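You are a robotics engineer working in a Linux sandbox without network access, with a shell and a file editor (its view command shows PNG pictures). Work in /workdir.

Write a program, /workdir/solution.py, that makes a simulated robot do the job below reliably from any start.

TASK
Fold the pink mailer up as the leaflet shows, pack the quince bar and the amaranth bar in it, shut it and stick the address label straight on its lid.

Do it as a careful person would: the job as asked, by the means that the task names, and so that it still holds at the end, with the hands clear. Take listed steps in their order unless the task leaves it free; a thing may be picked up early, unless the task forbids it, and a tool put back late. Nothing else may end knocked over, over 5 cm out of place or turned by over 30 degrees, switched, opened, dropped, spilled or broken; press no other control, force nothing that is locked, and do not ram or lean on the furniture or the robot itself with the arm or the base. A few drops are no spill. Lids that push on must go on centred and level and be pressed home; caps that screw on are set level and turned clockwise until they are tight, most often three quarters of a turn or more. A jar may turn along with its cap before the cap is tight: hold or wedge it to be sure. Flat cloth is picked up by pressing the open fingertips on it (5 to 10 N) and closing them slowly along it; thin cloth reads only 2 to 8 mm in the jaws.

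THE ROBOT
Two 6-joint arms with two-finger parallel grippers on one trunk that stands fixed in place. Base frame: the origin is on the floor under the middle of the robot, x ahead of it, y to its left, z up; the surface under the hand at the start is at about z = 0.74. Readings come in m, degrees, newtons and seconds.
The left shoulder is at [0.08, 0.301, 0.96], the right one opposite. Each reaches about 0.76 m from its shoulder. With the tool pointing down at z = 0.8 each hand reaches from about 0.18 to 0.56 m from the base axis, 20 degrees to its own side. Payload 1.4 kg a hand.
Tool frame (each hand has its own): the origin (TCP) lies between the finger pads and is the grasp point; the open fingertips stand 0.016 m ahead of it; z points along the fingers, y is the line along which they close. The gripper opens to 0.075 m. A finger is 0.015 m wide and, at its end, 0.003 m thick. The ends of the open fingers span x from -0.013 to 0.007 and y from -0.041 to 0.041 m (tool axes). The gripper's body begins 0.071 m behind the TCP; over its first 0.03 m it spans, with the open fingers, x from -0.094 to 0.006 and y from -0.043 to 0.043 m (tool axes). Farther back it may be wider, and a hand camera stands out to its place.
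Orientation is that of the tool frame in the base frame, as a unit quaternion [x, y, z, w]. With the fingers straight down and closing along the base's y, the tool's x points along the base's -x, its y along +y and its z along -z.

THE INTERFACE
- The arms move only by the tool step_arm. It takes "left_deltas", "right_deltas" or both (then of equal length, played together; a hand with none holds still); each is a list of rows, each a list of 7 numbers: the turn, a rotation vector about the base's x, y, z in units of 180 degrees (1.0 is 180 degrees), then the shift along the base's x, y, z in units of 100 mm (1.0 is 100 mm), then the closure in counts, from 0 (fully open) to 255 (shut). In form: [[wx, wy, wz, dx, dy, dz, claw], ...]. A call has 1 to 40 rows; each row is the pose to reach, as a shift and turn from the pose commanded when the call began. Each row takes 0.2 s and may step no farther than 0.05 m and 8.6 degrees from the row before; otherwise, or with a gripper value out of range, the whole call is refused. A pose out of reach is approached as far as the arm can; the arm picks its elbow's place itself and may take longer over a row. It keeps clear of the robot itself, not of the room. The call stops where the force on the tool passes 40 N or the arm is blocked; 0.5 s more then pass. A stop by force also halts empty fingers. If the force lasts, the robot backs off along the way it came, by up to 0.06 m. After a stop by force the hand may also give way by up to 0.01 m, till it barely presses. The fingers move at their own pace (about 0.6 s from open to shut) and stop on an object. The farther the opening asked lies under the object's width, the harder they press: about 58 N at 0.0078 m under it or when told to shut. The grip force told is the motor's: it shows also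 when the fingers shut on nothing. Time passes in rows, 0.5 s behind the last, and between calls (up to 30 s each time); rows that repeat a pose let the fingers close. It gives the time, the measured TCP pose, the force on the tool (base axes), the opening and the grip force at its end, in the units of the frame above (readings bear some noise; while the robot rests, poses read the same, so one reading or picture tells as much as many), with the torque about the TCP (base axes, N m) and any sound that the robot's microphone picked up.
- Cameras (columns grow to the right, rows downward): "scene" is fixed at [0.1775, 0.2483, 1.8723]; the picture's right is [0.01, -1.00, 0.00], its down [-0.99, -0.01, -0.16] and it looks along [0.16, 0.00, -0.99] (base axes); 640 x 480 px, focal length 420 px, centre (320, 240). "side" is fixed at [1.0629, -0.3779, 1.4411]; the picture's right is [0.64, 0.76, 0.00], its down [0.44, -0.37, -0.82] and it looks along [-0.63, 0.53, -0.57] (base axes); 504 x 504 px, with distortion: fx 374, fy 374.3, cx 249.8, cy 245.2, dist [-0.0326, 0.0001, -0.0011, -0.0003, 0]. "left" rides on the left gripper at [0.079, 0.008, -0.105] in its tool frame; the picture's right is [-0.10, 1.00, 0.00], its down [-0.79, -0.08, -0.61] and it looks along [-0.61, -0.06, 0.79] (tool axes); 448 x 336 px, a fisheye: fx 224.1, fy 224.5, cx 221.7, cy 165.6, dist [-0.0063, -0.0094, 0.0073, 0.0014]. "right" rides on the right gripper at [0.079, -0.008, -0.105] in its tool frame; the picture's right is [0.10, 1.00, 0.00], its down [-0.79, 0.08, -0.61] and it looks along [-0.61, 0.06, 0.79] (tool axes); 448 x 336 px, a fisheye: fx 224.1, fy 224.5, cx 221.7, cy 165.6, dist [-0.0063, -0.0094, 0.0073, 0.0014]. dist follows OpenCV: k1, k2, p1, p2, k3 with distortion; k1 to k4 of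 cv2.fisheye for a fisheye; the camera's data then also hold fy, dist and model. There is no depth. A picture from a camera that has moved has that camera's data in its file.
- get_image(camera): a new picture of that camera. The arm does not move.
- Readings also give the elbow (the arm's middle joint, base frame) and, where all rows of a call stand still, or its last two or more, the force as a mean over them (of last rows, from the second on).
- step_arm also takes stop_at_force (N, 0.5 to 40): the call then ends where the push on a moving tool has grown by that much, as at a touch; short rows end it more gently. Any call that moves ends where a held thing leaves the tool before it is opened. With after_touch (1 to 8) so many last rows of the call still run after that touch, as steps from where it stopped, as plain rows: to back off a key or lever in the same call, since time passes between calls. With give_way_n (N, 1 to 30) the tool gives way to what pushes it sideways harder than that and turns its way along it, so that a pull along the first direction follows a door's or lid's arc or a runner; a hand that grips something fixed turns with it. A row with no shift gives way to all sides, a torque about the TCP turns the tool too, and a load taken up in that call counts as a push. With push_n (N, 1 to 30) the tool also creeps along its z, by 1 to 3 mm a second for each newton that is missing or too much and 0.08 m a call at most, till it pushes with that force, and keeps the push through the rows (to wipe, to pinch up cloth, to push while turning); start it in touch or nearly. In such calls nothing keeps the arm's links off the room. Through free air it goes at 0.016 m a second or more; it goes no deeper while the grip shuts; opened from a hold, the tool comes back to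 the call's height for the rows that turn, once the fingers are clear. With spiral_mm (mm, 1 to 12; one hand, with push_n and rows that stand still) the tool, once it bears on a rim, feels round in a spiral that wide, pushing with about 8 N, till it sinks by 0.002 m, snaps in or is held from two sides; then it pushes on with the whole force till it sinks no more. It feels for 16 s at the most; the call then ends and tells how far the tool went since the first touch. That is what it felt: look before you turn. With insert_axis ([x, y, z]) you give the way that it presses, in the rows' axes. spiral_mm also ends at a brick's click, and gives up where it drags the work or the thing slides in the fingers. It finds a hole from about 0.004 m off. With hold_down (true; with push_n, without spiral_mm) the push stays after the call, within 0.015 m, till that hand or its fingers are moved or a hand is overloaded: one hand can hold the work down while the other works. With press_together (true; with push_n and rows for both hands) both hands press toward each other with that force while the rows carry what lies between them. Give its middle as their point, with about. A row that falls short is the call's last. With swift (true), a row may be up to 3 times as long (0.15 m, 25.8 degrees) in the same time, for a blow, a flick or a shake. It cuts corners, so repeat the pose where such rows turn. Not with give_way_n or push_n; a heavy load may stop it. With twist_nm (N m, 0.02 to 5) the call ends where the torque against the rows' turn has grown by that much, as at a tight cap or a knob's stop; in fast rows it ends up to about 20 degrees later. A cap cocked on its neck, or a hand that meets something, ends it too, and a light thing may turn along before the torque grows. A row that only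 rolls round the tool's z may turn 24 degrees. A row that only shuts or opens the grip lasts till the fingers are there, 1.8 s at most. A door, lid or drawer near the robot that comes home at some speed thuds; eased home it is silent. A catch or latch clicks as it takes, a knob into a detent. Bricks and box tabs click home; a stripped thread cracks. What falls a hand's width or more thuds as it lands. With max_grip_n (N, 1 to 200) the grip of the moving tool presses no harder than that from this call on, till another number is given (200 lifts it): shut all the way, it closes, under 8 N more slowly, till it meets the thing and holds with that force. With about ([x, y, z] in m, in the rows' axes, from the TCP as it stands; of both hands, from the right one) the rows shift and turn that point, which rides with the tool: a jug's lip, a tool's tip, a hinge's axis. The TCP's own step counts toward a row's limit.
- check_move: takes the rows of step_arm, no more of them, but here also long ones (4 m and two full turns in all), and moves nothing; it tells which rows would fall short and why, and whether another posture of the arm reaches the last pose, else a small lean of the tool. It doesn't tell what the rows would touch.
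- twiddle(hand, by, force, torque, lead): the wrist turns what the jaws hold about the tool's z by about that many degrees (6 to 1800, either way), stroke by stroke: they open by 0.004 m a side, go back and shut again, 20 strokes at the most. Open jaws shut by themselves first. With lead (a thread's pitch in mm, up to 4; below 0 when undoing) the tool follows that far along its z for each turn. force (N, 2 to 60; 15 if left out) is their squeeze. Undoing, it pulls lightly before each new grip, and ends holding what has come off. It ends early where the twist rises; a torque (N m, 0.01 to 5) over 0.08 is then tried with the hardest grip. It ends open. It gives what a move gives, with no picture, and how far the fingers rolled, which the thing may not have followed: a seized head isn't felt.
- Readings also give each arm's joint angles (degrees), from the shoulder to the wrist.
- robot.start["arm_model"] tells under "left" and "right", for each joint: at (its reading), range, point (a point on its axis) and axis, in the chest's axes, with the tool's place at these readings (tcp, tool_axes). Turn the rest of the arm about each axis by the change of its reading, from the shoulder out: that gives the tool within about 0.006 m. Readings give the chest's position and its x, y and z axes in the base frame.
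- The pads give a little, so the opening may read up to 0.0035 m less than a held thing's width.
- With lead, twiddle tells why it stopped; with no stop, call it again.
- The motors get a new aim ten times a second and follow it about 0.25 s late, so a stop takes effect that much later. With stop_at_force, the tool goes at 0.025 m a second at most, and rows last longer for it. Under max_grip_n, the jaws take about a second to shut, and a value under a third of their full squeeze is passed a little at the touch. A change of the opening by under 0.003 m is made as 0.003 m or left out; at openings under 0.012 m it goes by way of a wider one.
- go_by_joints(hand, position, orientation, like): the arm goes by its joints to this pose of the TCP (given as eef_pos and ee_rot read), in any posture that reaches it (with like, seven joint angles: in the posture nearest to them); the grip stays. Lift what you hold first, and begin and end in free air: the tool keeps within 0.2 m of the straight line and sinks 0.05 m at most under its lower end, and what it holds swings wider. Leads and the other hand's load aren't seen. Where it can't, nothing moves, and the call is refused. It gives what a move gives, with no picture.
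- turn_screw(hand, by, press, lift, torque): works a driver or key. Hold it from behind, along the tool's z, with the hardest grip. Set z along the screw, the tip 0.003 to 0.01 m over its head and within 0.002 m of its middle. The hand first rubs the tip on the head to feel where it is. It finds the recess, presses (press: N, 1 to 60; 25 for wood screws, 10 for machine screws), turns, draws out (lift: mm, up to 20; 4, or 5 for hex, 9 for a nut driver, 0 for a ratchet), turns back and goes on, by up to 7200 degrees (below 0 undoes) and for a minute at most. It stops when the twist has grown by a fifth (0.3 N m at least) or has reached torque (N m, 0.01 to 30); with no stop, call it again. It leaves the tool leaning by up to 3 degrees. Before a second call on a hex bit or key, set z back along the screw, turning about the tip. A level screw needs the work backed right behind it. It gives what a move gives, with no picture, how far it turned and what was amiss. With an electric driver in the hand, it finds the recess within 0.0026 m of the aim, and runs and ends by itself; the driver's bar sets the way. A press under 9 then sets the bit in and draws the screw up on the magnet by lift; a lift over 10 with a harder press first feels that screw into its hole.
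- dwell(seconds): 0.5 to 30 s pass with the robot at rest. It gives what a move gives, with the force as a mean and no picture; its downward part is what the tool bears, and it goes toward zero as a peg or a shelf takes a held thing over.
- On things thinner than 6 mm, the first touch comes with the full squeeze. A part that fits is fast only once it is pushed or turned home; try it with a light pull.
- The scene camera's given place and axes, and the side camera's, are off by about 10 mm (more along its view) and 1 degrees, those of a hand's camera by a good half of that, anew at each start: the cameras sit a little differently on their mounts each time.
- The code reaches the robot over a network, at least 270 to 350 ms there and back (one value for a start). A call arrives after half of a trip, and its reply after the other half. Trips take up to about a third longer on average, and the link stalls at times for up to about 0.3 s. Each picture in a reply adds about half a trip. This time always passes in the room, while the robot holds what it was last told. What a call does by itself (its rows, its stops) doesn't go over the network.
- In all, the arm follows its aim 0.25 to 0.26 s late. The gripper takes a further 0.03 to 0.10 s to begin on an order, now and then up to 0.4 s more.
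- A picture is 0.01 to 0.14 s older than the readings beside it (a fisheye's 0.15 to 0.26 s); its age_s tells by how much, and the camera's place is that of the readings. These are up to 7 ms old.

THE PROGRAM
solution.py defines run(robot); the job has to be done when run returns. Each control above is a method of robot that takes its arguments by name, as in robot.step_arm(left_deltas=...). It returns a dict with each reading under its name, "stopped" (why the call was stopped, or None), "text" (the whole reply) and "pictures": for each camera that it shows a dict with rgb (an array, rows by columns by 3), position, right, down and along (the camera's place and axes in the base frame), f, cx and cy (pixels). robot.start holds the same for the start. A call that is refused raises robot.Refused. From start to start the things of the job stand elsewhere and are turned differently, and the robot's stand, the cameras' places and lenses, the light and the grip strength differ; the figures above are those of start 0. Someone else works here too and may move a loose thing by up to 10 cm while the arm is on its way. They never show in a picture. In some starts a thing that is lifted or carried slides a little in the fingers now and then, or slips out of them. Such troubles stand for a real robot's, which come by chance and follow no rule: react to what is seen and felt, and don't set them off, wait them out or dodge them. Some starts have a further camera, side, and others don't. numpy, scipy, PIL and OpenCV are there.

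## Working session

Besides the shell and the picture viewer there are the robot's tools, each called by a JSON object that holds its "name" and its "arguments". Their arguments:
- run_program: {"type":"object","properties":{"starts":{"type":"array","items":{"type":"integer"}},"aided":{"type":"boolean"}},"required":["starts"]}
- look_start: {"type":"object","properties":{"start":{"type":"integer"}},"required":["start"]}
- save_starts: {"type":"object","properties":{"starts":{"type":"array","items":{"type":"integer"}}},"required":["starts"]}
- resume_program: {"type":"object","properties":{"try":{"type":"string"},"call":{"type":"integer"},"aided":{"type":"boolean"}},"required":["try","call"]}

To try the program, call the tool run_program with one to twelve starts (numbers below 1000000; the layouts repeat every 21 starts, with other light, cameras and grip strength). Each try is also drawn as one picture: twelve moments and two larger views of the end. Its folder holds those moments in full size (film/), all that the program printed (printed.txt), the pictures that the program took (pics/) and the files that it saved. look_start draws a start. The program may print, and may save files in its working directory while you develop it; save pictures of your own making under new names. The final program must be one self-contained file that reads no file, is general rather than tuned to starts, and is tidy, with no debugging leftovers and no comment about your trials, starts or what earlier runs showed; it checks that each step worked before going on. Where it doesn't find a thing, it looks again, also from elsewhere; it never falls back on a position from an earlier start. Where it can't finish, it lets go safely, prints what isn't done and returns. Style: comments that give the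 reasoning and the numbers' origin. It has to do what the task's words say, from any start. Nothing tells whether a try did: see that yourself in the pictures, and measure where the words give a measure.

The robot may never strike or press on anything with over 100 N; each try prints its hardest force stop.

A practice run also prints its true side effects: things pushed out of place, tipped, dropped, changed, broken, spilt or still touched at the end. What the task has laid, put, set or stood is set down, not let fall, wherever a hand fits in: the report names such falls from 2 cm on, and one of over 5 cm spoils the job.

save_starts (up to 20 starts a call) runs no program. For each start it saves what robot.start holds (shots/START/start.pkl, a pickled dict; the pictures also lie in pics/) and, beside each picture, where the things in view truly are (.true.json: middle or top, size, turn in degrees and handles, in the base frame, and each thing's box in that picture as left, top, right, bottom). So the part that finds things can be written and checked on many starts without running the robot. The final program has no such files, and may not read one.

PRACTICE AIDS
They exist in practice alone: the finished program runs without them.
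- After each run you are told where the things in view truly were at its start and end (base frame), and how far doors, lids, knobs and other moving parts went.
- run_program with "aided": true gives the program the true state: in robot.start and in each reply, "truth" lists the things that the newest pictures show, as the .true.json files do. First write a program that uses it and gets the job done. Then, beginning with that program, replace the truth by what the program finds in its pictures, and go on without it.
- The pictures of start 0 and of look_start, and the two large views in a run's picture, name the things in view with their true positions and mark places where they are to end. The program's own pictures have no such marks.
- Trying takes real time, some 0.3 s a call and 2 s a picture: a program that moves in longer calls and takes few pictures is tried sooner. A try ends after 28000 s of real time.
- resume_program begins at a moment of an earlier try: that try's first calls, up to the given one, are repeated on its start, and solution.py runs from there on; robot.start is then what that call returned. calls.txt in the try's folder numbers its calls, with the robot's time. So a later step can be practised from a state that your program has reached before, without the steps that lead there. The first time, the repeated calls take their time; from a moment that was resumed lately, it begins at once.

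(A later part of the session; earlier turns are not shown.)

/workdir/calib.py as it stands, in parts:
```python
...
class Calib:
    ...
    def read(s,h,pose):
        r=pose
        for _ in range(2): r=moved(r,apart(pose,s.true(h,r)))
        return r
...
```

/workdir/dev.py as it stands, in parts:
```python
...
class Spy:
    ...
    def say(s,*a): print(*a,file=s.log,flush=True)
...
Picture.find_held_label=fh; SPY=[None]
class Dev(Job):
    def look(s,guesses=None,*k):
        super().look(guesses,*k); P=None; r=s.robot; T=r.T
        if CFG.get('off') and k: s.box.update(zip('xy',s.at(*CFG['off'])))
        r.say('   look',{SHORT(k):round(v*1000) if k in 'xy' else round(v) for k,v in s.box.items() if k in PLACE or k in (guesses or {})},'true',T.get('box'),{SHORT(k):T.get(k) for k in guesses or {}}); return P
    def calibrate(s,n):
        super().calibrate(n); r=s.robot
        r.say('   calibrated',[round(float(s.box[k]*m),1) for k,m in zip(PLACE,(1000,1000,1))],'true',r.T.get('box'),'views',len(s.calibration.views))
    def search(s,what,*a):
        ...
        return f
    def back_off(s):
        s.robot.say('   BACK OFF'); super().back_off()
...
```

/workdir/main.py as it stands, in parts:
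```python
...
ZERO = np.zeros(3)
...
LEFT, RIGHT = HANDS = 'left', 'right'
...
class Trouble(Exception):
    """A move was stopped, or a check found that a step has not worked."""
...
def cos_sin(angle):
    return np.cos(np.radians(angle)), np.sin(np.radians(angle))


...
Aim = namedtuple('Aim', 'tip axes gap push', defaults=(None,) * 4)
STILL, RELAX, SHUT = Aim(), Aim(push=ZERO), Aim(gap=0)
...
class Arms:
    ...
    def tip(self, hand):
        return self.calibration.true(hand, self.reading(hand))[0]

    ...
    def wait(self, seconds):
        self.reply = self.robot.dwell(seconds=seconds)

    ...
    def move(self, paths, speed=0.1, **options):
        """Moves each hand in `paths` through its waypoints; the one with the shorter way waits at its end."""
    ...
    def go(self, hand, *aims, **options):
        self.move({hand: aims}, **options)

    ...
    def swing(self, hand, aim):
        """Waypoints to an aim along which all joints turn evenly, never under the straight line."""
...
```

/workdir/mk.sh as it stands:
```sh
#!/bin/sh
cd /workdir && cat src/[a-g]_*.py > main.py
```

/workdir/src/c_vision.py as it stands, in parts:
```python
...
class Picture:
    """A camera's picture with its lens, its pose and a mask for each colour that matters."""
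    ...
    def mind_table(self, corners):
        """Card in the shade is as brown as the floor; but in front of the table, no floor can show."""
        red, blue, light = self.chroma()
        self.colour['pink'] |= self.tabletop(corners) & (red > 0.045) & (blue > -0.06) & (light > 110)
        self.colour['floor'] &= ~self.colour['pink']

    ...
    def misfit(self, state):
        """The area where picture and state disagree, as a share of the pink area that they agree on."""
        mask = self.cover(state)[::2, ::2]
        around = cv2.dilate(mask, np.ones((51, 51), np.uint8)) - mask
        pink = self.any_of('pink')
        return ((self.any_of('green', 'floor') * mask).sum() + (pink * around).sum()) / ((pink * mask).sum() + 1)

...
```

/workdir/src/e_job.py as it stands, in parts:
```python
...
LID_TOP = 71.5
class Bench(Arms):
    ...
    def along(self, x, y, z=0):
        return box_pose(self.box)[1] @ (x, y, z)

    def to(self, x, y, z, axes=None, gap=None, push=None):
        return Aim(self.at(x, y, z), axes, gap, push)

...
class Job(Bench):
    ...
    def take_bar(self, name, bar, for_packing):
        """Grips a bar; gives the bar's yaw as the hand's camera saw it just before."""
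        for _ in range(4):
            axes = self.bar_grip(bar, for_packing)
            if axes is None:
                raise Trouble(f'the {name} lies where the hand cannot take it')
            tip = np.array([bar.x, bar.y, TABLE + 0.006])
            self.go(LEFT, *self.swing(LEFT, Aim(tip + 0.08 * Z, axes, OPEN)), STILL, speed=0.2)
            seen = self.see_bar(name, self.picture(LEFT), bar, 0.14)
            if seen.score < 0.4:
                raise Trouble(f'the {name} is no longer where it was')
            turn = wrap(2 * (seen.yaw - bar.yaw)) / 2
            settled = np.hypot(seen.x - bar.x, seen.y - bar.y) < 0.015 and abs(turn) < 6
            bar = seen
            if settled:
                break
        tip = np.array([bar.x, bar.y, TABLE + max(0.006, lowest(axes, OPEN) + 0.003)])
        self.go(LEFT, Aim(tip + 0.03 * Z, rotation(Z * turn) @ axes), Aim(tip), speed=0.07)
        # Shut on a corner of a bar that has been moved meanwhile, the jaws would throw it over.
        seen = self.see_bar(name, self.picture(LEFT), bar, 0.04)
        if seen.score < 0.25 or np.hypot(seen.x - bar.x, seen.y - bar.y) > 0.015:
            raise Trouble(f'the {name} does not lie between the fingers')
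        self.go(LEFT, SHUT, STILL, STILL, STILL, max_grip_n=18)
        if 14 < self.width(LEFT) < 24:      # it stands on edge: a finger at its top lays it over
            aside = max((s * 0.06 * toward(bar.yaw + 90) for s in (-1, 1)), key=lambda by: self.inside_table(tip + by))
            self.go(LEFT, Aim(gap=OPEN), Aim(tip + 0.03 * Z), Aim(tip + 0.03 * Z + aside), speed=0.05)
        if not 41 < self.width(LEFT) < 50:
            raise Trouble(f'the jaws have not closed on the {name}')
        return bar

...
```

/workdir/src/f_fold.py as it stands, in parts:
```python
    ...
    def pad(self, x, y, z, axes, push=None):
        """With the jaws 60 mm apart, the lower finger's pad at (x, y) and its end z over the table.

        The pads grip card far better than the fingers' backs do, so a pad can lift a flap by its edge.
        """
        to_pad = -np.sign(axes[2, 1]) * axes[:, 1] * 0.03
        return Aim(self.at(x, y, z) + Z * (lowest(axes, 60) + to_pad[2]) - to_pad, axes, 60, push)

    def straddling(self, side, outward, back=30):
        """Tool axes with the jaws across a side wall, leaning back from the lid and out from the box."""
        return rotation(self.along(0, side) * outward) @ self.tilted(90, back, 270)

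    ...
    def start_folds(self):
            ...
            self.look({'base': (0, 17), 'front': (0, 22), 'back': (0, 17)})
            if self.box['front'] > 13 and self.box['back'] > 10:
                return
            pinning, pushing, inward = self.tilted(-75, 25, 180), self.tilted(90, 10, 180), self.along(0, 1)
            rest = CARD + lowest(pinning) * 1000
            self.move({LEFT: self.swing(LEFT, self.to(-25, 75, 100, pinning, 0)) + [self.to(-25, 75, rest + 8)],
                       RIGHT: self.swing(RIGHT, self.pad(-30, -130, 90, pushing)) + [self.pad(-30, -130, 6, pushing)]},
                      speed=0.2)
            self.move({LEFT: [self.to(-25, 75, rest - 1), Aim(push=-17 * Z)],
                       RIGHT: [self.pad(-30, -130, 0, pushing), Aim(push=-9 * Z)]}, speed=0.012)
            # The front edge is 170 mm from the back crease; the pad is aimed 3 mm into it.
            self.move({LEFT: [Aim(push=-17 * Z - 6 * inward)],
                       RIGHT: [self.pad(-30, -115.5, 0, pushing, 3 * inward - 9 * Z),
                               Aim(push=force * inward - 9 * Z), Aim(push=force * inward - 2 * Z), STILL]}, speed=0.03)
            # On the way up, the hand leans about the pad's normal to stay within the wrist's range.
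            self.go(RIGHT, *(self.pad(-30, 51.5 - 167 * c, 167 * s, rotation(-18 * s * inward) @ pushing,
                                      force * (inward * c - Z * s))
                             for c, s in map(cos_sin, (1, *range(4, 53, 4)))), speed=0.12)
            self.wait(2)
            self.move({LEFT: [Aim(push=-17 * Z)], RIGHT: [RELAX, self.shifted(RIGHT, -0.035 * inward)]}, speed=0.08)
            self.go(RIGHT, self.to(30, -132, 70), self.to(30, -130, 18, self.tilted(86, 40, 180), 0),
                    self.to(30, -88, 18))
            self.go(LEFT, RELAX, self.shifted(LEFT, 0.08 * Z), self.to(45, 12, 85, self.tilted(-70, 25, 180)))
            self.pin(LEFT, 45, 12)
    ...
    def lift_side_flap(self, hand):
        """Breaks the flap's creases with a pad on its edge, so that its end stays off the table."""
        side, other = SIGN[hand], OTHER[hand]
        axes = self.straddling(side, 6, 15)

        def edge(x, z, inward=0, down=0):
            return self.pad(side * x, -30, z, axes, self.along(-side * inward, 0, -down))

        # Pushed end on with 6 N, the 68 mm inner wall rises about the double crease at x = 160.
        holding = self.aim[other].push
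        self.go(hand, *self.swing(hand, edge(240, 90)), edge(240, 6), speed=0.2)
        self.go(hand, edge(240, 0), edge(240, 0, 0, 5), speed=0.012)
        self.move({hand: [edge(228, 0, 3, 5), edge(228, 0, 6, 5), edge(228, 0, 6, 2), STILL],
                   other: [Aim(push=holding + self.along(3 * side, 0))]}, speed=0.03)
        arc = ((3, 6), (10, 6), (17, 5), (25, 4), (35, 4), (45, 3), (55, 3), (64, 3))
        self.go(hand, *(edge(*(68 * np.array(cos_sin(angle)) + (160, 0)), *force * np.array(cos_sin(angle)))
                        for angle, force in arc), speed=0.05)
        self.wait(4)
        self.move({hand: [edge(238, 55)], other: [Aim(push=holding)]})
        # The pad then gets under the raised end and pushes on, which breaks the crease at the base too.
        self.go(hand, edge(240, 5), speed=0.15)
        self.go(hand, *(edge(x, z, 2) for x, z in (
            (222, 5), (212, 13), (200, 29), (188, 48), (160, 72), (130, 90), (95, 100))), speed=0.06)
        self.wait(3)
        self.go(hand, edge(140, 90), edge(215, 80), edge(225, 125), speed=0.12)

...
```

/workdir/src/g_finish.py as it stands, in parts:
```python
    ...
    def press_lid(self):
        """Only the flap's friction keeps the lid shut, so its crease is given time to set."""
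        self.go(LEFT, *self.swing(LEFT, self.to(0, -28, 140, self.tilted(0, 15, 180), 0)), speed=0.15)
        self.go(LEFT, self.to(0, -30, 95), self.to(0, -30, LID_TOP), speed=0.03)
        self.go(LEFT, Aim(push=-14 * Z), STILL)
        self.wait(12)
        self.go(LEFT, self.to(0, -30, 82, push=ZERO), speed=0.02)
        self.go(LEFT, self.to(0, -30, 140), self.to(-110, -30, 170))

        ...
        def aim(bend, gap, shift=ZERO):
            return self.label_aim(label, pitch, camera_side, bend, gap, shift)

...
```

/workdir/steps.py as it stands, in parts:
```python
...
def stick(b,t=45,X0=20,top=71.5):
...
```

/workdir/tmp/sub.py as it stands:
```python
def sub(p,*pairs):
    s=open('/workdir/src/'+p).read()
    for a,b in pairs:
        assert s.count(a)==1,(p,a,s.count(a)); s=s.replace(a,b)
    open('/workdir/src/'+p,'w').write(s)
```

```bash
cd /workdir/tmp; python3 - <<'EOF'
from sub import sub
sub('f_fold.py',
('''    def straddling(self, side, outward, back=30):''','''    def feel_table(self, hand, aim):
        """How far (mm) over this aim the fingertips meet the table: 3 mm amiss, a pad would miss the card's edge."""
        self.go(hand, aim, Aim(aim.tip - 0.005 * Z, push=-3 * Z), STILL, speed=0.012)
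        return (self.tip(hand) - aim.tip)[2] * 1000 - 0.5

    def straddling(self, side, outward, back=30):'''),
('''            self.move({LEFT: [self.to(-25, 75, rest - 1), Aim(push=-17 * Z)],
                       RIGHT: [self.pad(-30, -130, 0, pushing), Aim(push=-9 * Z)]}, speed=0.012)
''','''            level = self.feel_table(RIGHT, self.pad(-30, -130, 0, pushing))
            self.move({LEFT: [self.to(-25, 75, rest - 1), Aim(push=-17 * Z)],
                       RIGHT: [self.pad(-30, -130, level, pushing, -9 * Z)]}, speed=0.012)
'''),
("RIGHT: [self.pad(-30, -115.5, 0, pushing, 3 * inward - 9 * Z),","RIGHT: [self.pad(-30, -115.5, level, pushing, 3 * inward - 9 * Z),"),
("self.pad(-30, 51.5 - 167 * c, 167 * s, rotation","self.pad(-30, 51.5 - 167 * c, level + 167 * s, rotation"),
('''        axes = self.straddling(side, 6, 15)

        def edge(x, z, inward=0, down=0):
            return self.pad(side * x, -30, z, axes,''','''        axes, level = self.straddling(side, 6, 15), 0

        def edge(x, z, inward=0, down=0):
            return self.pad(side * x, -30, level + z, axes,'''),
('''        self.go(hand, edge(240, 0), edge(240, 0, 0, 5), speed=0.012)
        self.move({hand: [edge(228, 0, 3, 5),''','''        level = self.feel_table(hand, edge(240, 0))
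        self.move({hand: [edge(240, 0, 0, 5), edge(228, 0, 3, 5),'''))
sub('e_job.py',("if seen.score < 0.25 or np.hypot(seen.x - bar.x, seen.y - bar.y) > 0.015:","if np.hypot(seen.x - bar.x, seen.y - bar.y) > 0.015:"))
sub('g_finish.py',("self.go(LEFT, self.to(0, -30, 95), self.to(0, -30, LID_TOP), speed=0.03)","self.go(LEFT, self.to(0, -30, 95), self.to(0, -30, LID_TOP), speed=0.025, stop_at_force=30)"))
EOF
cd ..; ./mk.sh; python3 - <<'EOF'
s=open('/workdir/dev.py').read()
s=s.replace("""    def back_off(s):""","""    def feel_table(s,*a):
        r=super().feel_table(*a); s.robot.say('   level',a[0],round(r,1)); return r
    def back_off(s):""")
open('/workdir/dev.py','w').write(s)
EOF
python3 dry2.py 2>&1 | tail -8 | cut -c1-160; echo '{}' > cfg.json
```

```text
    self.take_bar(name, self.set_aside(name, 0.3), True)
    ~~~~~~~~~~~~~^^^^^^^^^^^^^^^^^^^^^^^^^^^^^^^^^^^^^^^
  File "/workdir/main.py", line 1107, in take_bar
    seen = self.see_bar(name, self.picture(LEFT), bar, 0.14)
  File "/workdir/main.py", line 1067, in see_bar
    picture.shown *= picture.tabletop(self.table)           # the room around has the same colours
    ^^^^^^^^^^^^^
AttributeError: 'Pic' object has no attribute 'shown'
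```

{"name": "run_program", "arguments": {"starts": [33,31,35,40], "aided": true}}

```text
start 33: the program ran to its end; ended at 1385 s after 499 calls; force stops 0; side effects: none; picture: runs/121_start33/film.png
truly, at the start (base frame, m): pink mailer middle [0.46, 0.147, 0.741], turned 165.0 degrees; quince bar middle [0.262, 0.407, 0.75], turned -26.0 degrees; pink mailer inside top [0.459, 0.143, 0.743], turned 165.0 degrees; amaranth bar middle [0.571, 0.442, 0.749], turned 79.0 degrees; address label middle [0.323, -0.26, 0.815], turned -90.0 degrees; pink mailer right lid wing middle [0.318, 0.01, 0.741], turned to 0.0 degrees (shut 90.0, open 0.0); pink mailer right back ear middle [0.334, 0.093, 0.741], turned to 0.0 degrees (shut 90.0, open 0.0); pink mailer lid middle [0.416, -0.017, 0.741], turned to -0.0 degrees (shut 90.0, open 0.0); pink mailer right wall top middle [0.306, 0.188, 0.741], turned to -0.0 degrees (shut 90.0, open 0.0); pink mailer tuck flap middle [0.396, -0.094, 0.741], turned to -0.0 degrees (shut 90.0, open 0.0); pink mailer right outer wall middle [0.342, 0.178, 0.741], turned to -0.0 degrees (shut 90.0, open 0.0); pink mailer back wall middle [0.438, 0.064, 0.741], turned to -0.0 degrees (shut 90.0, open 0.0); pink mailer right inner wall middle [0.27, 0.197, 0.741], turned to -0.0 degrees (shut 90.0, open 0.0); pink mailer right front ear middle [0.378, 0.256, 0.741], turned to -0.0 degrees (shut 90.0, open 0.0); pink mailer left lid wing middle [0.515, -0.042, 0.741], turned to 0.0 degrees (shut 90.0, open 0.0); pink mailer front wall middle [0.482, 0.229, 0.741], turned to 0.0 degrees (shut 90.0, open 0.0)
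truly, at the end (base frame, m): pink mailer middle [0.377, 0.104, 0.741], turned -91.0 degrees; quince bar middle [0.4, 0.469, 0.75], turned 0.0 degrees; pink mailer inside top [0.381, 0.104, 0.743], turned -91.0 degrees; amaranth bar middle [0.522, 0.469, 0.749], turned 0.0 degrees; address label middle [0.323, -0.26, 0.815], turned -90.0 degrees; label feeder middle [0.366, -0.26, 0.777], turned -90.0 degrees; pink mailer left lid wing middle [0.427, 0.205, 0.859], turned to 0.3 degrees (shut 90.0, open 0.0); pink mailer left wall top middle [0.378, 0.189, 0.809], turned to 92.1 degrees (shut 90.0, open 0.0); pink mailer left front ear middle [0.349, 0.189, 0.774], turned to 89.5 degrees (shut 90.0, open 0.0); pink mailer left outer wall middle [0.378, 0.193, 0.776], turned to 89.6 degrees (shut 90.0, open 0.0); pink mailer left inner wall middle [0.378, 0.185, 0.776], turned to 87.3 degrees (shut 90.0, open 0.0)
truly, parts that move: pink mailer right lid wing turns from 90 (shut) to 0 (open) degrees: 0 at the start, -0.6 to 0.4 on the way, -0.6 at the end; pink mailer right back ear turns from 90 (shut) to 0 (open) degrees: 0 at the start, -27.9 to 154.1 on the way, 89.2 at the end; pink mailer lid turns from 90 (shut) to 0 (open) degrees: -0 at the start, -4.6 to 0.6 on the way, -0.2 at the end; pink mailer right wall top turns from 90 (shut) to 0 (open) degrees: -0 at the start, -0.5 to 60.6 on the way, 34.3 at the end; pink mailer tuck flap turns from 90 (shut) to 0 (open) degrees: -0 at the start, -0 to 0.8 on the way, 0.5 at the end; pink mailer right outer wall turns from 90 (shut) to 0 (open) degrees: -0 at the start, -0.1 to 90.4 on the way, 51.6 at the end; pink mailer back wall turns from 90 (shut) to 0 (open) degrees: -0 at the start, -0.1 to 147 on the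 way, 91.1 at the end; pink mailer right inner wall turns from 90 (shut) to 0 (open) degrees: -0 at the start, -0.3 to 137.8 on the way, 78.9 at the end
Trouble while trying to fold the right side wall: the tab of the right wall has not clicked home
Trouble while trying to fold the right side wall: the tab of the right wall has not clicked home
Trouble while trying to fold the right side wall: the tab of the right wall has not clicked home
Trouble while trying to fold the right side wall: the tab of the right wall has not clicked home
Trouble while trying to fold the right side wall: the tab of the right wall has not clicked home
Trouble while trying to fold the right side wall: the tab of the right wall has not clicked home
Not done: fold the right side wall; pack the quince bar; pack the amaranth bar; fold the right wing; fold the left wing; shut the lid; stick the label on; check that the lid has stayed shut

start 31: the program ran to its end; ended at 1335 s after 462 calls; force stops 0; side effects: none; picture: runs/121_start31/film.png
truly, at the start (base frame, m): pink mailer middle [0.495, -0.106, 0.741], turned 1.0 degrees; quince bar middle [0.443, 0.288, 0.75], turned -122.0 degrees; pink mailer inside top [0.495, -0.102, 0.743], turned 1.0 degrees; amaranth bar middle [0.415, 0.423, 0.749], turned 52.0 degrees; address label middle [0.314, -0.318, 0.815], turned -105.0 degrees; pink mailer left inner wall middle [0.298, -0.109, 0.741], turned to -0.0 degrees (shut 90.0, open 0.0); pink mailer left wall top middle [0.335, -0.108, 0.741], turned to -0.0 degrees (shut 90.0, open 0.0); pink mailer left outer wall middle [0.372, -0.108, 0.741], turned to -0.0 degrees (shut 90.0, open 0.0); pink mailer left front ear middle [0.388, -0.191, 0.741], turned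 to -0.0 degrees (shut 90.0, open 0.0); pink mailer left back ear middle [0.386, -0.023, 0.741], turned to 0.0 degrees (shut 90.0, open 0.0); pink mailer left lid wing middle [0.39, 0.062, 0.741], turned to 0.0 degrees (shut 90.0, open 0.0); pink mailer tuck flap middle [0.491, 0.144, 0.741], turned to -0.0 degrees (shut 90.0, open 0.0); label feeder middle [0.356, -0.329, 0.777], turned -105.0 degrees; pink mailer lid middle [0.492, 0.064, 0.741], turned to -0.0 degrees (shut 90.0, open 0.0); pink mailer front wall middle [0.496, -0.191, 0.741], turned to 0.0 degrees (shut 90.0, open 0.0); pink mailer back wall middle [0.493, -0.02, 0.741], turned to -0.0 degrees (shut 90.0, open 0.0)
truly, at the end (base frame, m): pink mailer middle [0.397, 0.068, 0.741], turned -82.0 degrees; quince bar middle [0.4, 0.065, 0.753], turned 100.0 degrees; pink mailer inside top [0.401, 0.068, 0.743], turned -82.0 degrees; amaranth bar middle [0.401, 0.063, 0.772], turned -81.0 degrees; address label middle [0.401, 0.05, 0.809], turned -84.0 degrees; label feeder middle [0.357, -0.33, 0.777], turned -107.0 degrees
truly, parts that move: pink mailer left inner wall turns from 90 (shut) to 0 (open) degrees: -0 at the start, -0.3 to 112.3 on the way, 87.3 at the end; pink mailer left wall top turns from 90 (shut) to 0 (open) degrees: -0 at the start, -18.3 to 98.6 on the way, 92.1 at the end; pink mailer left outer wall turns from 90 (shut) to 0 (open) degrees: -0 at the start, -0 to 90.5 on the way, 89.6 at the end; pink mailer left front ear turns from 90 (shut) to 0 (open) degrees: -0 at the start, -30.5 to 165.5 on the way, 89.5 at the end; pink mailer left back ear turns from 90 (shut) to 0 (open) degrees: 0 at the start, -29.4 to 152.1 on the way, 89.5 at the end; pink mailer left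 lid wing turns from 90 (shut) to 0 (open) degrees: 0 at the start, 0 to 154.5 on the way, 91.4 at the end; pink mailer tuck flap turns from 90 (shut) to 0 (open) degrees: -0 at the start, -2.6 to 129.5 on the way, 88.1 at the end; pink mailer lid turns from 90 (shut) to 0 (open) degrees: -0 at the start, -8 to 91.5 on the way, 91.5 at the end
Trouble while trying to stick the label on: the label has stayed on the feeder
The mailer is folded, packed, shut and labelled.

start 35: the program ran to its end; ended at 1389 s after 478 calls; force stops 0; side effects: none; picture: runs/121_start35/film.png
truly, at the start (base frame, m): pink mailer middle [0.492, 0.077, 0.741], turned 169.0 degrees; quince bar middle [0.365, 0.343, 0.75], turned 52.0 degrees; pink mailer inside top [0.491, 0.073, 0.743], turned 169.0 degrees; amaranth bar middle [0.493, 0.356, 0.749], turned -22.0 degrees; address label middle [0.373, -0.31, 0.815], turned -90.0 degrees; pink mailer right lid wing middle [0.361, -0.07, 0.741], turned to 0.0 degrees (shut 90.0, open 0.0); pink mailer right back ear middle [0.371, 0.014, 0.741], turned to 0.0 degrees (shut 90.0, open 0.0); pink mailer lid middle [0.461, -0.09, 0.741], turned to -0.0 degrees (shut 90.0, open 0.0); pink mailer tuck flap middle [0.447, -0.168, 0.741], turned to -0.0 degrees (shut 90.0, open 0.0); pink mailer right front ear middle [0.401, 0.179, 0.741], turned to -0.0 degrees (shut 90.0, open 0.0); pink mailer back wall middle [0.476, -0.007, 0.741], turned to -0.0 degrees (shut 90.0, open 0.0); pink mailer right inner wall middle [0.299, 0.113, 0.741], turned to -0.0 degrees (shut 90.0, open 0.0); pink mailer right wall top middle [0.335, 0.106, 0.741], turned to -0.0 degrees (shut 90.0, open 0.0); pink mailer right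 outer wall middle [0.372, 0.099, 0.741], turned to -0.0 degrees (shut 90.0, open 0.0); label feeder middle [0.416, -0.31, 0.777], turned -90.0 degrees; pink mailer left lid wing middle [0.561, -0.108, 0.741], turned to 0.0 degrees (shut 90.0, open 0.0)
truly, at the end (base frame, m): pink mailer middle [0.395, 0.073, 0.741], turned -81.0 degrees; quince bar middle [0.392, 0.071, 0.753], turned -80.0 degrees; pink mailer inside top [0.399, 0.074, 0.743], turned -81.0 degrees; amaranth bar middle [0.395, 0.073, 0.772], turned -80.0 degrees; address label middle [0.397, 0.054, 0.809], turned -80.0 degrees; label feeder middle [0.416, -0.31, 0.777], turned -90.0 degrees
truly, parts that move: pink mailer right lid wing turns from 90 (shut) to 0 (open) degrees: 0 at the start, 0 to 154.2 on the way, 91.1 at the end; pink mailer right back ear turns from 90 (shut) to 0 (open) degrees: 0 at the start, -27.9 to 159.3 on the way, 89.5 at the end; pink mailer lid turns from 90 (shut) to 0 (open) degrees: -0 at the start, -5.2 to 91.5 on the way, 91.5 at the end; pink mailer tuck flap turns from 90 (shut) to 0 (open) degrees: -0 at the start, -0.9 to 131 on the way, 88.1 at the end; pink mailer right front ear turns from 90 (shut) to 0 (open) degrees: -0 at the start, -27.9 to 157.9 on the way, 89.5 at the end; pink mailer back wall turns from 90 (shut) to 0 (open) degrees: -0 at the start, -0 to 147 on the way, 91.1 at the end; pink mailer right inner wall turns from 90 (shut) to 0 (open) degrees: -0 at the start, -0 to 112.8 on the way, 85.4 at the end; pink mailer right wall top turns from 90 (shut) to 0 (open) degrees: -0 at the start, -0 to 99 on the way, 94 at the end
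The mailer is folded, packed, shut and labelled.

start 40: the program ran to its end; ended at 1407 s after 481 calls; force stops 0; side effects: none; picture: runs/121_start40/film.png
truly, at the start (base frame, m): pink mailer middle [0.45, 0.004, 0.741], turned -63.0 degrees; quince bar middle [0.58, 0.257, 0.75], turned 10.0 degrees; pink mailer inside top [0.454, 0.006, 0.743], turned -63.0 degrees; amaranth bar middle [0.54, 0.38, 0.749], turned 137.0 degrees; address label middle [0.419, -0.313, 0.815], turned -117.0 degrees; pink mailer front wall middle [0.374, -0.035, 0.741], turned to 0.0 degrees (shut 90.0, open 0.0); pink mailer right front ear middle [0.425, -0.13, 0.741], turned to -0.0 degrees (shut 90.0, open 0.0); pink mailer left front ear middle [0.326, 0.061, 0.741], turned to -0.0 degrees (shut 90.0, open 0.0); pink mailer right outer wall middle [0.506, -0.104, 0.741], turned to -0.0 degrees (shut 90.0, open 0.0); pink mailer right wall top middle [0.523, -0.138, 0.741], turned to -0.0 degrees (shut 90.0, open 0.0); pink mailer right inner wall middle [0.54, -0.17, 0.741], turned to -0.0 degrees (shut 90.0, open 0.0); pink mailer left outer wall middle [0.394, 0.113, 0.741], turned to -0.0 degrees (shut 90.0, open 0.0); label feeder middle [0.457, -0.333, 0.777], turned -117.0 degrees; pink mailer back wall middle [0.526, 0.044, 0.741], turned to -0.0 degrees (shut 90.0, open 0.0); pink mailer left wall top middle [0.377, 0.146, 0.741], turned to -0.0 degrees (shut 90.0, open 0.0); pink mailer right back ear middle [0.574, -0.053, 0.741], turned to 0.0 degrees (shut 90.0, open 0.0)
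truly, at the end (base frame, m): pink mailer middle [0.397, 0.066, 0.741], turned -81.0 degrees; quince bar middle [0.394, 0.063, 0.753], turned -81.0 degrees; pink mailer inside top [0.401, 0.066, 0.743], turned -81.0 degrees; amaranth bar middle [0.394, 0.064, 0.772], turned 99.0 degrees; address label middle [0.411, 0.051, 0.81], turned -82.0 degrees; label feeder middle [0.457, -0.332, 0.777], turned -117.0 degrees
truly, parts that move: pink mailer front wall turns from 90 (shut) to 0 (open) degrees: 0 at the start, -0.5 to 146.5 on the way, 89.3 at the end; pink mailer right front ear turns from 90 (shut) to 0 (open) degrees: -0 at the start, -27.5 to 153.3 on the way, 89.5 at the end; pink mailer left front ear turns from 90 (shut) to 0 (open) degrees: -0 at the start, -27.5 to 163.1 on the way, 89.5 at the end; pink mailer right outer wall turns from 90 (shut) to 0 (open) degrees: -0 at the start, -0.1 to 90.4 on the way, 89.6 at the end; pink mailer right wall top turns from 90 (shut) to 0 (open) degrees: -0 at the start, -0 to 99.2 on the way, 93.8 at the end; pink mailer right inner wall turns from 90 (shut) to 0 (open) degrees: -0 at the start, -0.1 to 110.9 on the way, 85.6 at the end; pink mailer left outer wall turns from 90 (shut) to 0 (open) degrees: -0 at the start, -12.6 to 90.5 on the way, 89.6 at the end; pink mailer back wall turns from 90 (shut) to 0 (open) degrees: -0 at the start, -0.1 to 147.2 on the way, 91.1 at the end
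Trouble while trying to set the bars aside: the amaranth bar does not lie between the fingers
The mailer is folded, packed, shut and labelled.
```

```bash
cd /workdir; for s in 33 31 35 40; do echo "$s: $(grep -h '   level\|   held' runs/121_start$s/dev.log | tr -s ' ' | tr '\n' ' ')"; done; grep -n "== fold the" runs/121_start33/dev.log; sed -n '/== fold the right side/,$p' runs/121_start33/dev.log | grep -v "back_off\|settle\|park\|from_above" | sed "s/'//g; s/<fold_side//; s/ [0-9]*s / /" | cut -c1-150 | head -48
```

```text
33:  level right -2.6  level right -2.7  level left -2.1  level right -4.1 
31:  level right -0.8  level right -0.5  level left -1.0  level right -0.7  held 49 
35:  level right -0.9  level right -1.3  level left -1.3  level right -1.4  held 63 
40:  level right -0.5  level right -0.8  level left -0.8  level right -1.3  held 45 
249:== fold the ears (call 197)
307:== fold the left side wall (call 248)
340:== fold the right side wall (call 278)
== fold the right side wall (call 278)
   look {x: 391, y: 107, yaw: -89, back: 88, RO: -4, RT: 19, RI: -15} true (385, 106, -88) {RO: 0, RT: 0, RI: 0, back: 88}
280 fold_side:1571 L[-39,-56,83]w44f2 
281 pinch:1282 L[-40,-54,46]w3f15 box=(383,106,-88) back=89
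282 lift_side_flap:1498 R[213,-30,8]w60f3 
283 feel_table:1247<lift_side_flap R[214,-32,1]w60f22 
   level right -4.1
284 lift_side_flap:1500 L[-39,-54,47]w3f12 R[209,-33,1]w61f18 
285 lift_side_flap:1503 R[162,-30,57]w60f3 
286 lift_side_flap:1505 
287 lift_side_flap:1506 L[-40,-54,46]w3f13 R[212,-32,51]w60f5 
288 lift_side_flap:1508 R[213,-31,3]w60f4 
289 lift_side_flap:1509 R[63,-32,99]w60f6 RT=14 RI=79
290 lift_side_flap:1511 
291 lift_side_flap:1512 R[196,-32,122]w60f2 RT=3 RI=44
292 roll_side:1531 R[188,-16,44]w0f4 RO=25
293 roll_side:1533 R[101,-15,65]w50f4 RT=8 RO=81 RI=63
294 roll_side:1535 R[76,-20,54]w68f2 RT=12 RO=90 RI=79
295 roll_side:1537 R[79,-21,36]w46f5 RI=129
296 roll_side:1537 R[81,-19,28]w32f6 RT=18 RI=138
297 seat_side:1542 R[75,-10,27]w35f3 RT=13
298 seat_side:1548 R[85,-8,15]w8f5 RT=57 RI=123
299 seat_side:1552 R[83,-8,24]w22f3 RT=45
300 seat_side:1553 R[85,-9,24]w9f1 RT=56
301 seat_side:1554 R[87,-11,13]w9f12 RT=60 RI=119
302 seat_side:1557 R[85,-10,17]w24f3 RT=50
303 seat_side:1548 R[86,-8,15]w8f6 RT=57 RI=123
304 seat_side:1552 R[83,-9,24]w22f4 box=(383,104,-89) RT=48
305 seat_side:1553 R[85,-10,24]w9f3 RT=58
306 seat_side:1554 R[87,-10,18]w9f23 RT=61 RI=119
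307 seat_side:1557 R[85,-10,18]w25f3 RT=50
308 seat_side:1548 R[86,-8,14]w8f6 RT=57 RI=123
309 seat_side:1552 R[84,-9,23]w22f2 RT=49
310 seat_side:1553 R[86,-9,24]w9f2 RT=58
311 seat_side:1554 R[88,-11,18]w9f27 RI=119
312 seat_side:1557 R[85,-10,18]w24f7 RT=52
313 seat_side:1560 R[90,-42,86]w28f3 RT=34 RO=52 RI=79
   TROUBLE the tab of the right wall has not clicked home [] 1562
   BACK OFF
   look {x: 388, y: 105, yaw: -89, back: 89, RO: 52, RT: 40, RI: 52} true (382, 104, -89) {RO: 52, RT: 34, RI: 79, back: 89}
321 fold_side:1571 L[-36,-54,84]w44f2 
322 pinch:1282 L[-39,-54,48]w3f15 box=(379,103,-89)
323 fold_side:1581 R[190,-30,115]w0f2 
324 square_back:1450 R[79,83,27]w0f8 
325 square_back:1452 R[78,51,26]w0f7 
326 square_back:1453 R[184,40,84]w0f5 
327 fold_side:1583 R[214,2,114]w0f5 
328 roll_side:1531 R[187,-15,48]w0f3 
```

```bash
cd /workdir; sed -n '/== stick/,$p' runs/121_start31/dev.log | grep "peel\|TROU\|found" | sed "s/'//g; s/<stick_label//; s/ [0-9]*s / /" | cut -c1-130 | head -24;  sed -n '/== fold the right side/,/== pack/p' runs/121_start35/dev.log | grep "lift_side\|roll_side" | sed "s/'//g; s/<fold_side//; s/ [0-9]*s / /" | cut -c1-110
```

```text
   found the label [318.0, -313.0, -15.0, 99.0]
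414 peel_label:1837 R[322,-147,124]w52f4 
415 peel_label:1838 right 
416 peel_label:1850 R[365,-153,80]w75f2 
417 peel_label:1851 R[373,-135,79]w75f3 
418 peel_label:1856 R[366,-150,84]w0f2 label=(314,-320,815,-123)
419 peel_label:1857 R[365,-150,84]w0f2 
420 peel_label:1859 R[357,-168,213]w0f1 
421 peel_label:1860 right 
   TROUBLE the label has stayed on the feeder [] 1862
   found the label [320.0, -314.0, -22.0, 87.0]
430 peel_label:1837 R[322,-141,125]w52f2 
431 peel_label:1838 right 
432 peel_label:1850 R[363,-149,79]w74f3 
433 peel_label:1851 R[374,-132,78]w74f3 
434 peel_label:1856 R[363,-146,84]w0f2 label=(319,-322,831,-118,tilt13)
435 peel_label:1857 R[363,-146,84]w0f2 
436 peel_label:1859 R[352,-162,214]w0f2 label=(288,-305,941,-118,tilt67)
437 peel_label:1860 right 
282 lift_side_flap:1498 R[210,-31,11]w60f2 
283 feel_table:1247<lift_side_flap R[211,-31,4]w60f20 
284 lift_side_flap:1500 L[-37,-54,49]w3f15 R[194,-30,6]w61f8 
285 lift_side_flap:1503 R[170,-33,62]w61f8 RI=17 RT=31 RO=3
286 lift_side_flap:1505 
287 lift_side_flap:1506 L[-37,-54,49]w3f16 R[209,-29,59]w60f6 RI=4 RT=13 RO=0
288 lift_side_flap:1508 R[211,-29,11]w60f4 
289 lift_side_flap:1509 R[60,-28,105]w60f6 RI=15 RT=60 RO=57
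290 lift_side_flap:1511 
291 lift_side_flap:1512 R[195,-30,128]w60f2 RI=6 RT=32
292 roll_side:1531 R[187,-14,47]w0f4 RO=29
293 roll_side:1533 R[100,-14,66]w50f4 RT=39 RO=85
294 roll_side:1535 R[76,-17,57]w68f4 RI=14 RT=68 RO=90
295 roll_side:1537 R[77,-16,41]w46f5 RI=34 RT=99
296 roll_side:1537 R[83,-16,31]w32f5 RI=62
```

```bash
cd /workdir/tmp; python3 - <<'EOF'
from sub import sub
sub('f_fold.py',
('''        return (self.tip(hand) - aim.tip)[2] * 1000 - 0.5
''','''        level = (self.tip(hand) - aim.tip)[2] * 1000 - 0.5
        # It comes off again, or the joints' friction would keep it pressed down and make it stick.
        self.go(hand, Aim(aim.tip + (level + 7) / 1000 * Z, push=ZERO), STILL, speed=0.05)
        return level
'''),
('''        self.go(hand, *self.swing(hand, edge(240, 90)), edge(240, 6), speed=0.2)
        level = self.feel_table(hand, edge(240, 0))
        self.move({hand: [edge(240, 0, 0, 5), edge(228, 0, 3, 5), edge(228, 0, 6, 5), edge(228, 0, 6, 2), STILL],
                   other: [Aim(push=holding + self.along(3 * side, 0))]}, speed=0.03)
        arc = ((3, 6), (10, 6), (17, 5), (25, 4), (35, 4), (45, 3), (55, 3), (64, 3))
        self.go(hand, *(edge(*(68 * np.array(cos_sin(angle)) + (160, 0)), *force * np.array(cos_sin(angle)))
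                        for angle, force in arc), speed=0.05)
        self.wait(4)
        self.move({hand: [edge(238, 55)], other: [Aim(push=holding)]})
''','''        flat = {**self.box, f'{hand} outer': 0, f'{hand} top': 0, f'{hand} inner': 0}
        arc = ((3, 6), (10, 6), (17, 5), (25, 4), (35, 4), (45, 3), (55, 3), (64, 3))
        self.go(hand, *self.swing(hand, edge(240, 90)), edge(240, 6), speed=0.2)
        level = self.feel_table(hand, edge(240, 0))
        for more, down in ((0, 5), (3, 5), (2, 8), (5, 3)):     # the pad may stick short of the edge, or ride over it
            self.go(hand, edge(240, 6), edge(240, 0), edge(240, 0, 0, down), speed=0.02)
            self.move({hand: [edge(228, 0, 3, down), edge(228, 0, 6 + more, down), edge(228, 0, 6 + more, 2), STILL],
                       other: [Aim(push=holding + self.along(3 * side, 0))]}, speed=0.03)
            self.go(hand, *(edge(160 + 68 * c, 68 * s, (force + more * c ** 4) * c, force * s)
                            for angle, force in arc for c, s in [cos_sin(angle)]), speed=0.05)
            self.wait(4)
            picture = self.picture(hand)
            picture.mind_table(self.table)
            self.move({hand: [edge(238, 55)], other: [Aim(push=holding)]})
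            if picture.misfit({**flat, f'{hand} top': 35, f'{hand} inner': 17}) < picture.misfit(flat):
                break
        else:
            raise Trouble(f'the {hand} side flap does not come off the table')
'''))
EOF
cd ..; ./mk.sh; python3 - <<'EOF'
s=open('/workdir/dev.py').read()
s=s.replace("class Dev(Job):","""_mf=Picture.__dict__.get("_mf") or Picture.misfit; Picture._mf=_mf
def mf(p,*a):
    r=_mf(p,*a)
    if sys._getframe(1).f_code.co_name=='lift_side_flap': SPY[0].say('   misfit',round(float(r),3))
    return r
Picture.misfit=mf
class Dev(Job):""")
open('/workdir/dev.py','w').write(s)
EOF
for d in runs/11[23]_start* runs/12[01]_start*; do echo -n "$(sed -n '/== start the folds/,/== raise the back/p' $d/dev.log | grep -c '   look') "; done; echo; sed -n '/== stick/,$p' runs/121_start40/dev.log | grep "peel\|lay_l\|held" | sed "s/'//g; s/<stick_label//; s/ [0-9]*s / /" | cut -c1-110 | head -14; echo '{"try":"121_start33","call":278,"step":"fold the right side","until":"fold the right side","tries":1}' > cfg.json
```

```text
3 3 3 2 3 0 3 3 0 3 3 2 2 3 3 3 3 3 2 2 3 3 3 3 
449 peel_label:1837 R[327,-44,139]w52f2 
450 peel_label:1838 right 
451 peel_label:1850 R[358,-67,79]w42f4 
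452 peel_label:1851 R[372,-51,77]w42f2 
453 peel_label:1856 R[367,-55,82]w0f2 label=(419,-314,824,-118,tilt2)
454 peel_label:1857 R[367,-55,82]w0f1 
455 peel_label:1859 R[346,-83,200]w0f2 label=(383,-292,925,-118,tilt44)
456 peel_label:1860 right 
457 lay_label:1877 L[-110,64,160]w0f6 R[19,-5,162]w0f4 label=(407,52,885,-82,tilt49)
458 lay_label:1879 R[18,-4,132]w0f3 label=(408,52,854,-82,tilt49)
459 lay_label:1881 scene 
   held 45
460 lay_label:1885 R[16,-7,79]w0f2 box=(398,66,-81) quince=(395,63,753,-81) amaranth=(395,64,772,100) label=(4
461 lay_label:1887 L[7,33,92]w0f2 label=(416,52,820,-82,tilt4)
```

{"name": "resume_program", "arguments": {"try": "121_start33", "call": 278, "aided": true}}

```text
start 33: the program ran to its end; ended at 911 s after 39 calls; force stops 0; side effects: none; picture: runs/122_start33/film.png
truly, at the start (base frame, m): pink mailer middle [0.46, 0.147, 0.741], turned 165.0 degrees; quince bar middle [0.262, 0.407, 0.75], turned -26.0 degrees; pink mailer inside top [0.459, 0.143, 0.743], turned 165.0 degrees; amaranth bar middle [0.571, 0.442, 0.749], turned 79.0 degrees; address label middle [0.323, -0.26, 0.815], turned -90.0 degrees; pink mailer right lid wing middle [0.318, 0.01, 0.741], turned to 0.0 degrees (shut 90.0, open 0.0); pink mailer right back ear middle [0.334, 0.093, 0.741], turned to 0.0 degrees (shut 90.0, open 0.0); pink mailer lid middle [0.416, -0.017, 0.741], turned to -0.0 degrees (shut 90.0, open 0.0); pink mailer right wall top middle [0.306, 0.188, 0.741], turned to -0.0 degrees (shut 90.0, open 0.0); pink mailer tuck flap middle [0.396, -0.094, 0.741], turned to -0.0 degrees (shut 90.0, open 0.0); pink mailer right outer wall middle [0.342, 0.178, 0.741], turned to -0.0 degrees (shut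 90.0, open 0.0); pink mailer back wall middle [0.438, 0.064, 0.741], turned to -0.0 degrees (shut 90.0, open 0.0); pink mailer right inner wall middle [0.27, 0.197, 0.741], turned to -0.0 degrees (shut 90.0, open 0.0); pink mailer right front ear middle [0.378, 0.256, 0.741], turned to -0.0 degrees (shut 90.0, open 0.0); pink mailer left lid wing middle [0.515, -0.042, 0.741], turned to 0.0 degrees (shut 90.0, open 0.0); pink mailer front wall middle [0.482, 0.229, 0.741], turned to 0.0 degrees (shut 90.0, open 0.0)
truly, at the end (base frame, m): pink mailer middle [0.383, 0.104, 0.741], turned -89.0 degrees; quince bar middle [0.4, 0.469, 0.75], turned 0.0 degrees; pink mailer inside top [0.387, 0.104, 0.743], turned -89.0 degrees; amaranth bar middle [0.522, 0.469, 0.749], turned 0.0 degrees; address label middle [0.323, -0.26, 0.815], turned -90.0 degrees; label feeder middle [0.366, -0.26, 0.777], turned -90.0 degrees; pink mailer left lid wing middle [0.433, 0.207, 0.859], turned to 0.4 degrees (shut 90.0, open 0.0); pink mailer left wall top middle [0.38, 0.189, 0.809], turned to 93.7 degrees (shut 90.0, open 0.0); pink mailer left front ear middle [0.351, 0.188, 0.774], turned to 89.5 degrees (shut 90.0, open 0.0); pink mailer left outer wall middle [0.38, 0.193, 0.776], turned to 89.6 degrees (shut 90.0, open 0.0); pink mailer left inner wall middle [0.381, 0.185, 0.776], turned to 85.7 degrees (shut 90.0, open 0.0)
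truly, parts that move: pink mailer right lid wing turns from 90 (shut) to 0 (open) degrees: 0 at the start, 0 to 0.4 on the way, 0.1 at the end; pink mailer right back ear turns from 90 (shut) to 0 (open) degrees: 0 at the start, -27.9 to 154.1 on the way, 89.5 at the end; pink mailer lid turns from 90 (shut) to 0 (open) degrees: -0 at the start, -4.6 to 0.6 on the way, -0.8 at the end; pink mailer right wall top turns from 90 (shut) to 0 (open) degrees: -0 at the start, -0 to 99.5 on the way, 94.1 at the end; pink mailer tuck flap turns from 90 (shut) to 0 (open) degrees: -0 at the start, -0 to 0.8 on the way, 0.6 at the end; pink mailer right outer wall turns from 90 (shut) to 0 (open) degrees: -0 at the start, -0.1 to 90.4 on the way, 89.6 at the end; pink mailer back wall turns from 90 (shut) to 0 (open) degrees: -0 at the start, -0.1 to 147 on the way, 89.3 at the end; pink mailer right inner wall turns from 90 (shut) to 0 (open) degrees: -0 at the start, -0.7 to 110.6 on the way, 85.2 at the end
Not done: pack the quince bar; pack the amaranth bar; fold the right wing; fold the left wing; shut the lid; stick the label on; check that the lid has stayed shut
```

```bash
cd /workdir; cat cfg.json; ls; ls runs | tail -5; grep -n "misfit" runs/122_start33/dev.log | head -20; wc -l src/*.py main.py
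```

```text
{"try":"121_start33","call":278,"step":"fold the right side","until":"fold the right side","tries":1}
__pycache__
cal_2.pkl
calib.py
cam.py
cfg.json
cl.sh
dev.py
dry.py
dry2.py
exp.py
kin.py
lg.sh
lib.py
log.txt
main.py
mk.sh
model.py
mont.py
opt.py
pics
runs
shape.py
shots
sm.sh
solution.py
src
start0
steps.py
tmp
wrapper.py
121_start31
121_start33
121_start35
121_start40
122_start33
16:   misfit 0.161
17:   misfit 0.05
24:   misfit 0.049
25:   misfit 0.16
   183 src/a_geometry.py
    92 src/b_mailer.py
   291 src/c_vision.py
   254 src/d_arms.py
   414 src/e_job.py
   375 src/f_fold.py
   334 src/g_finish.py
  1943 main.py
  3886 total
```

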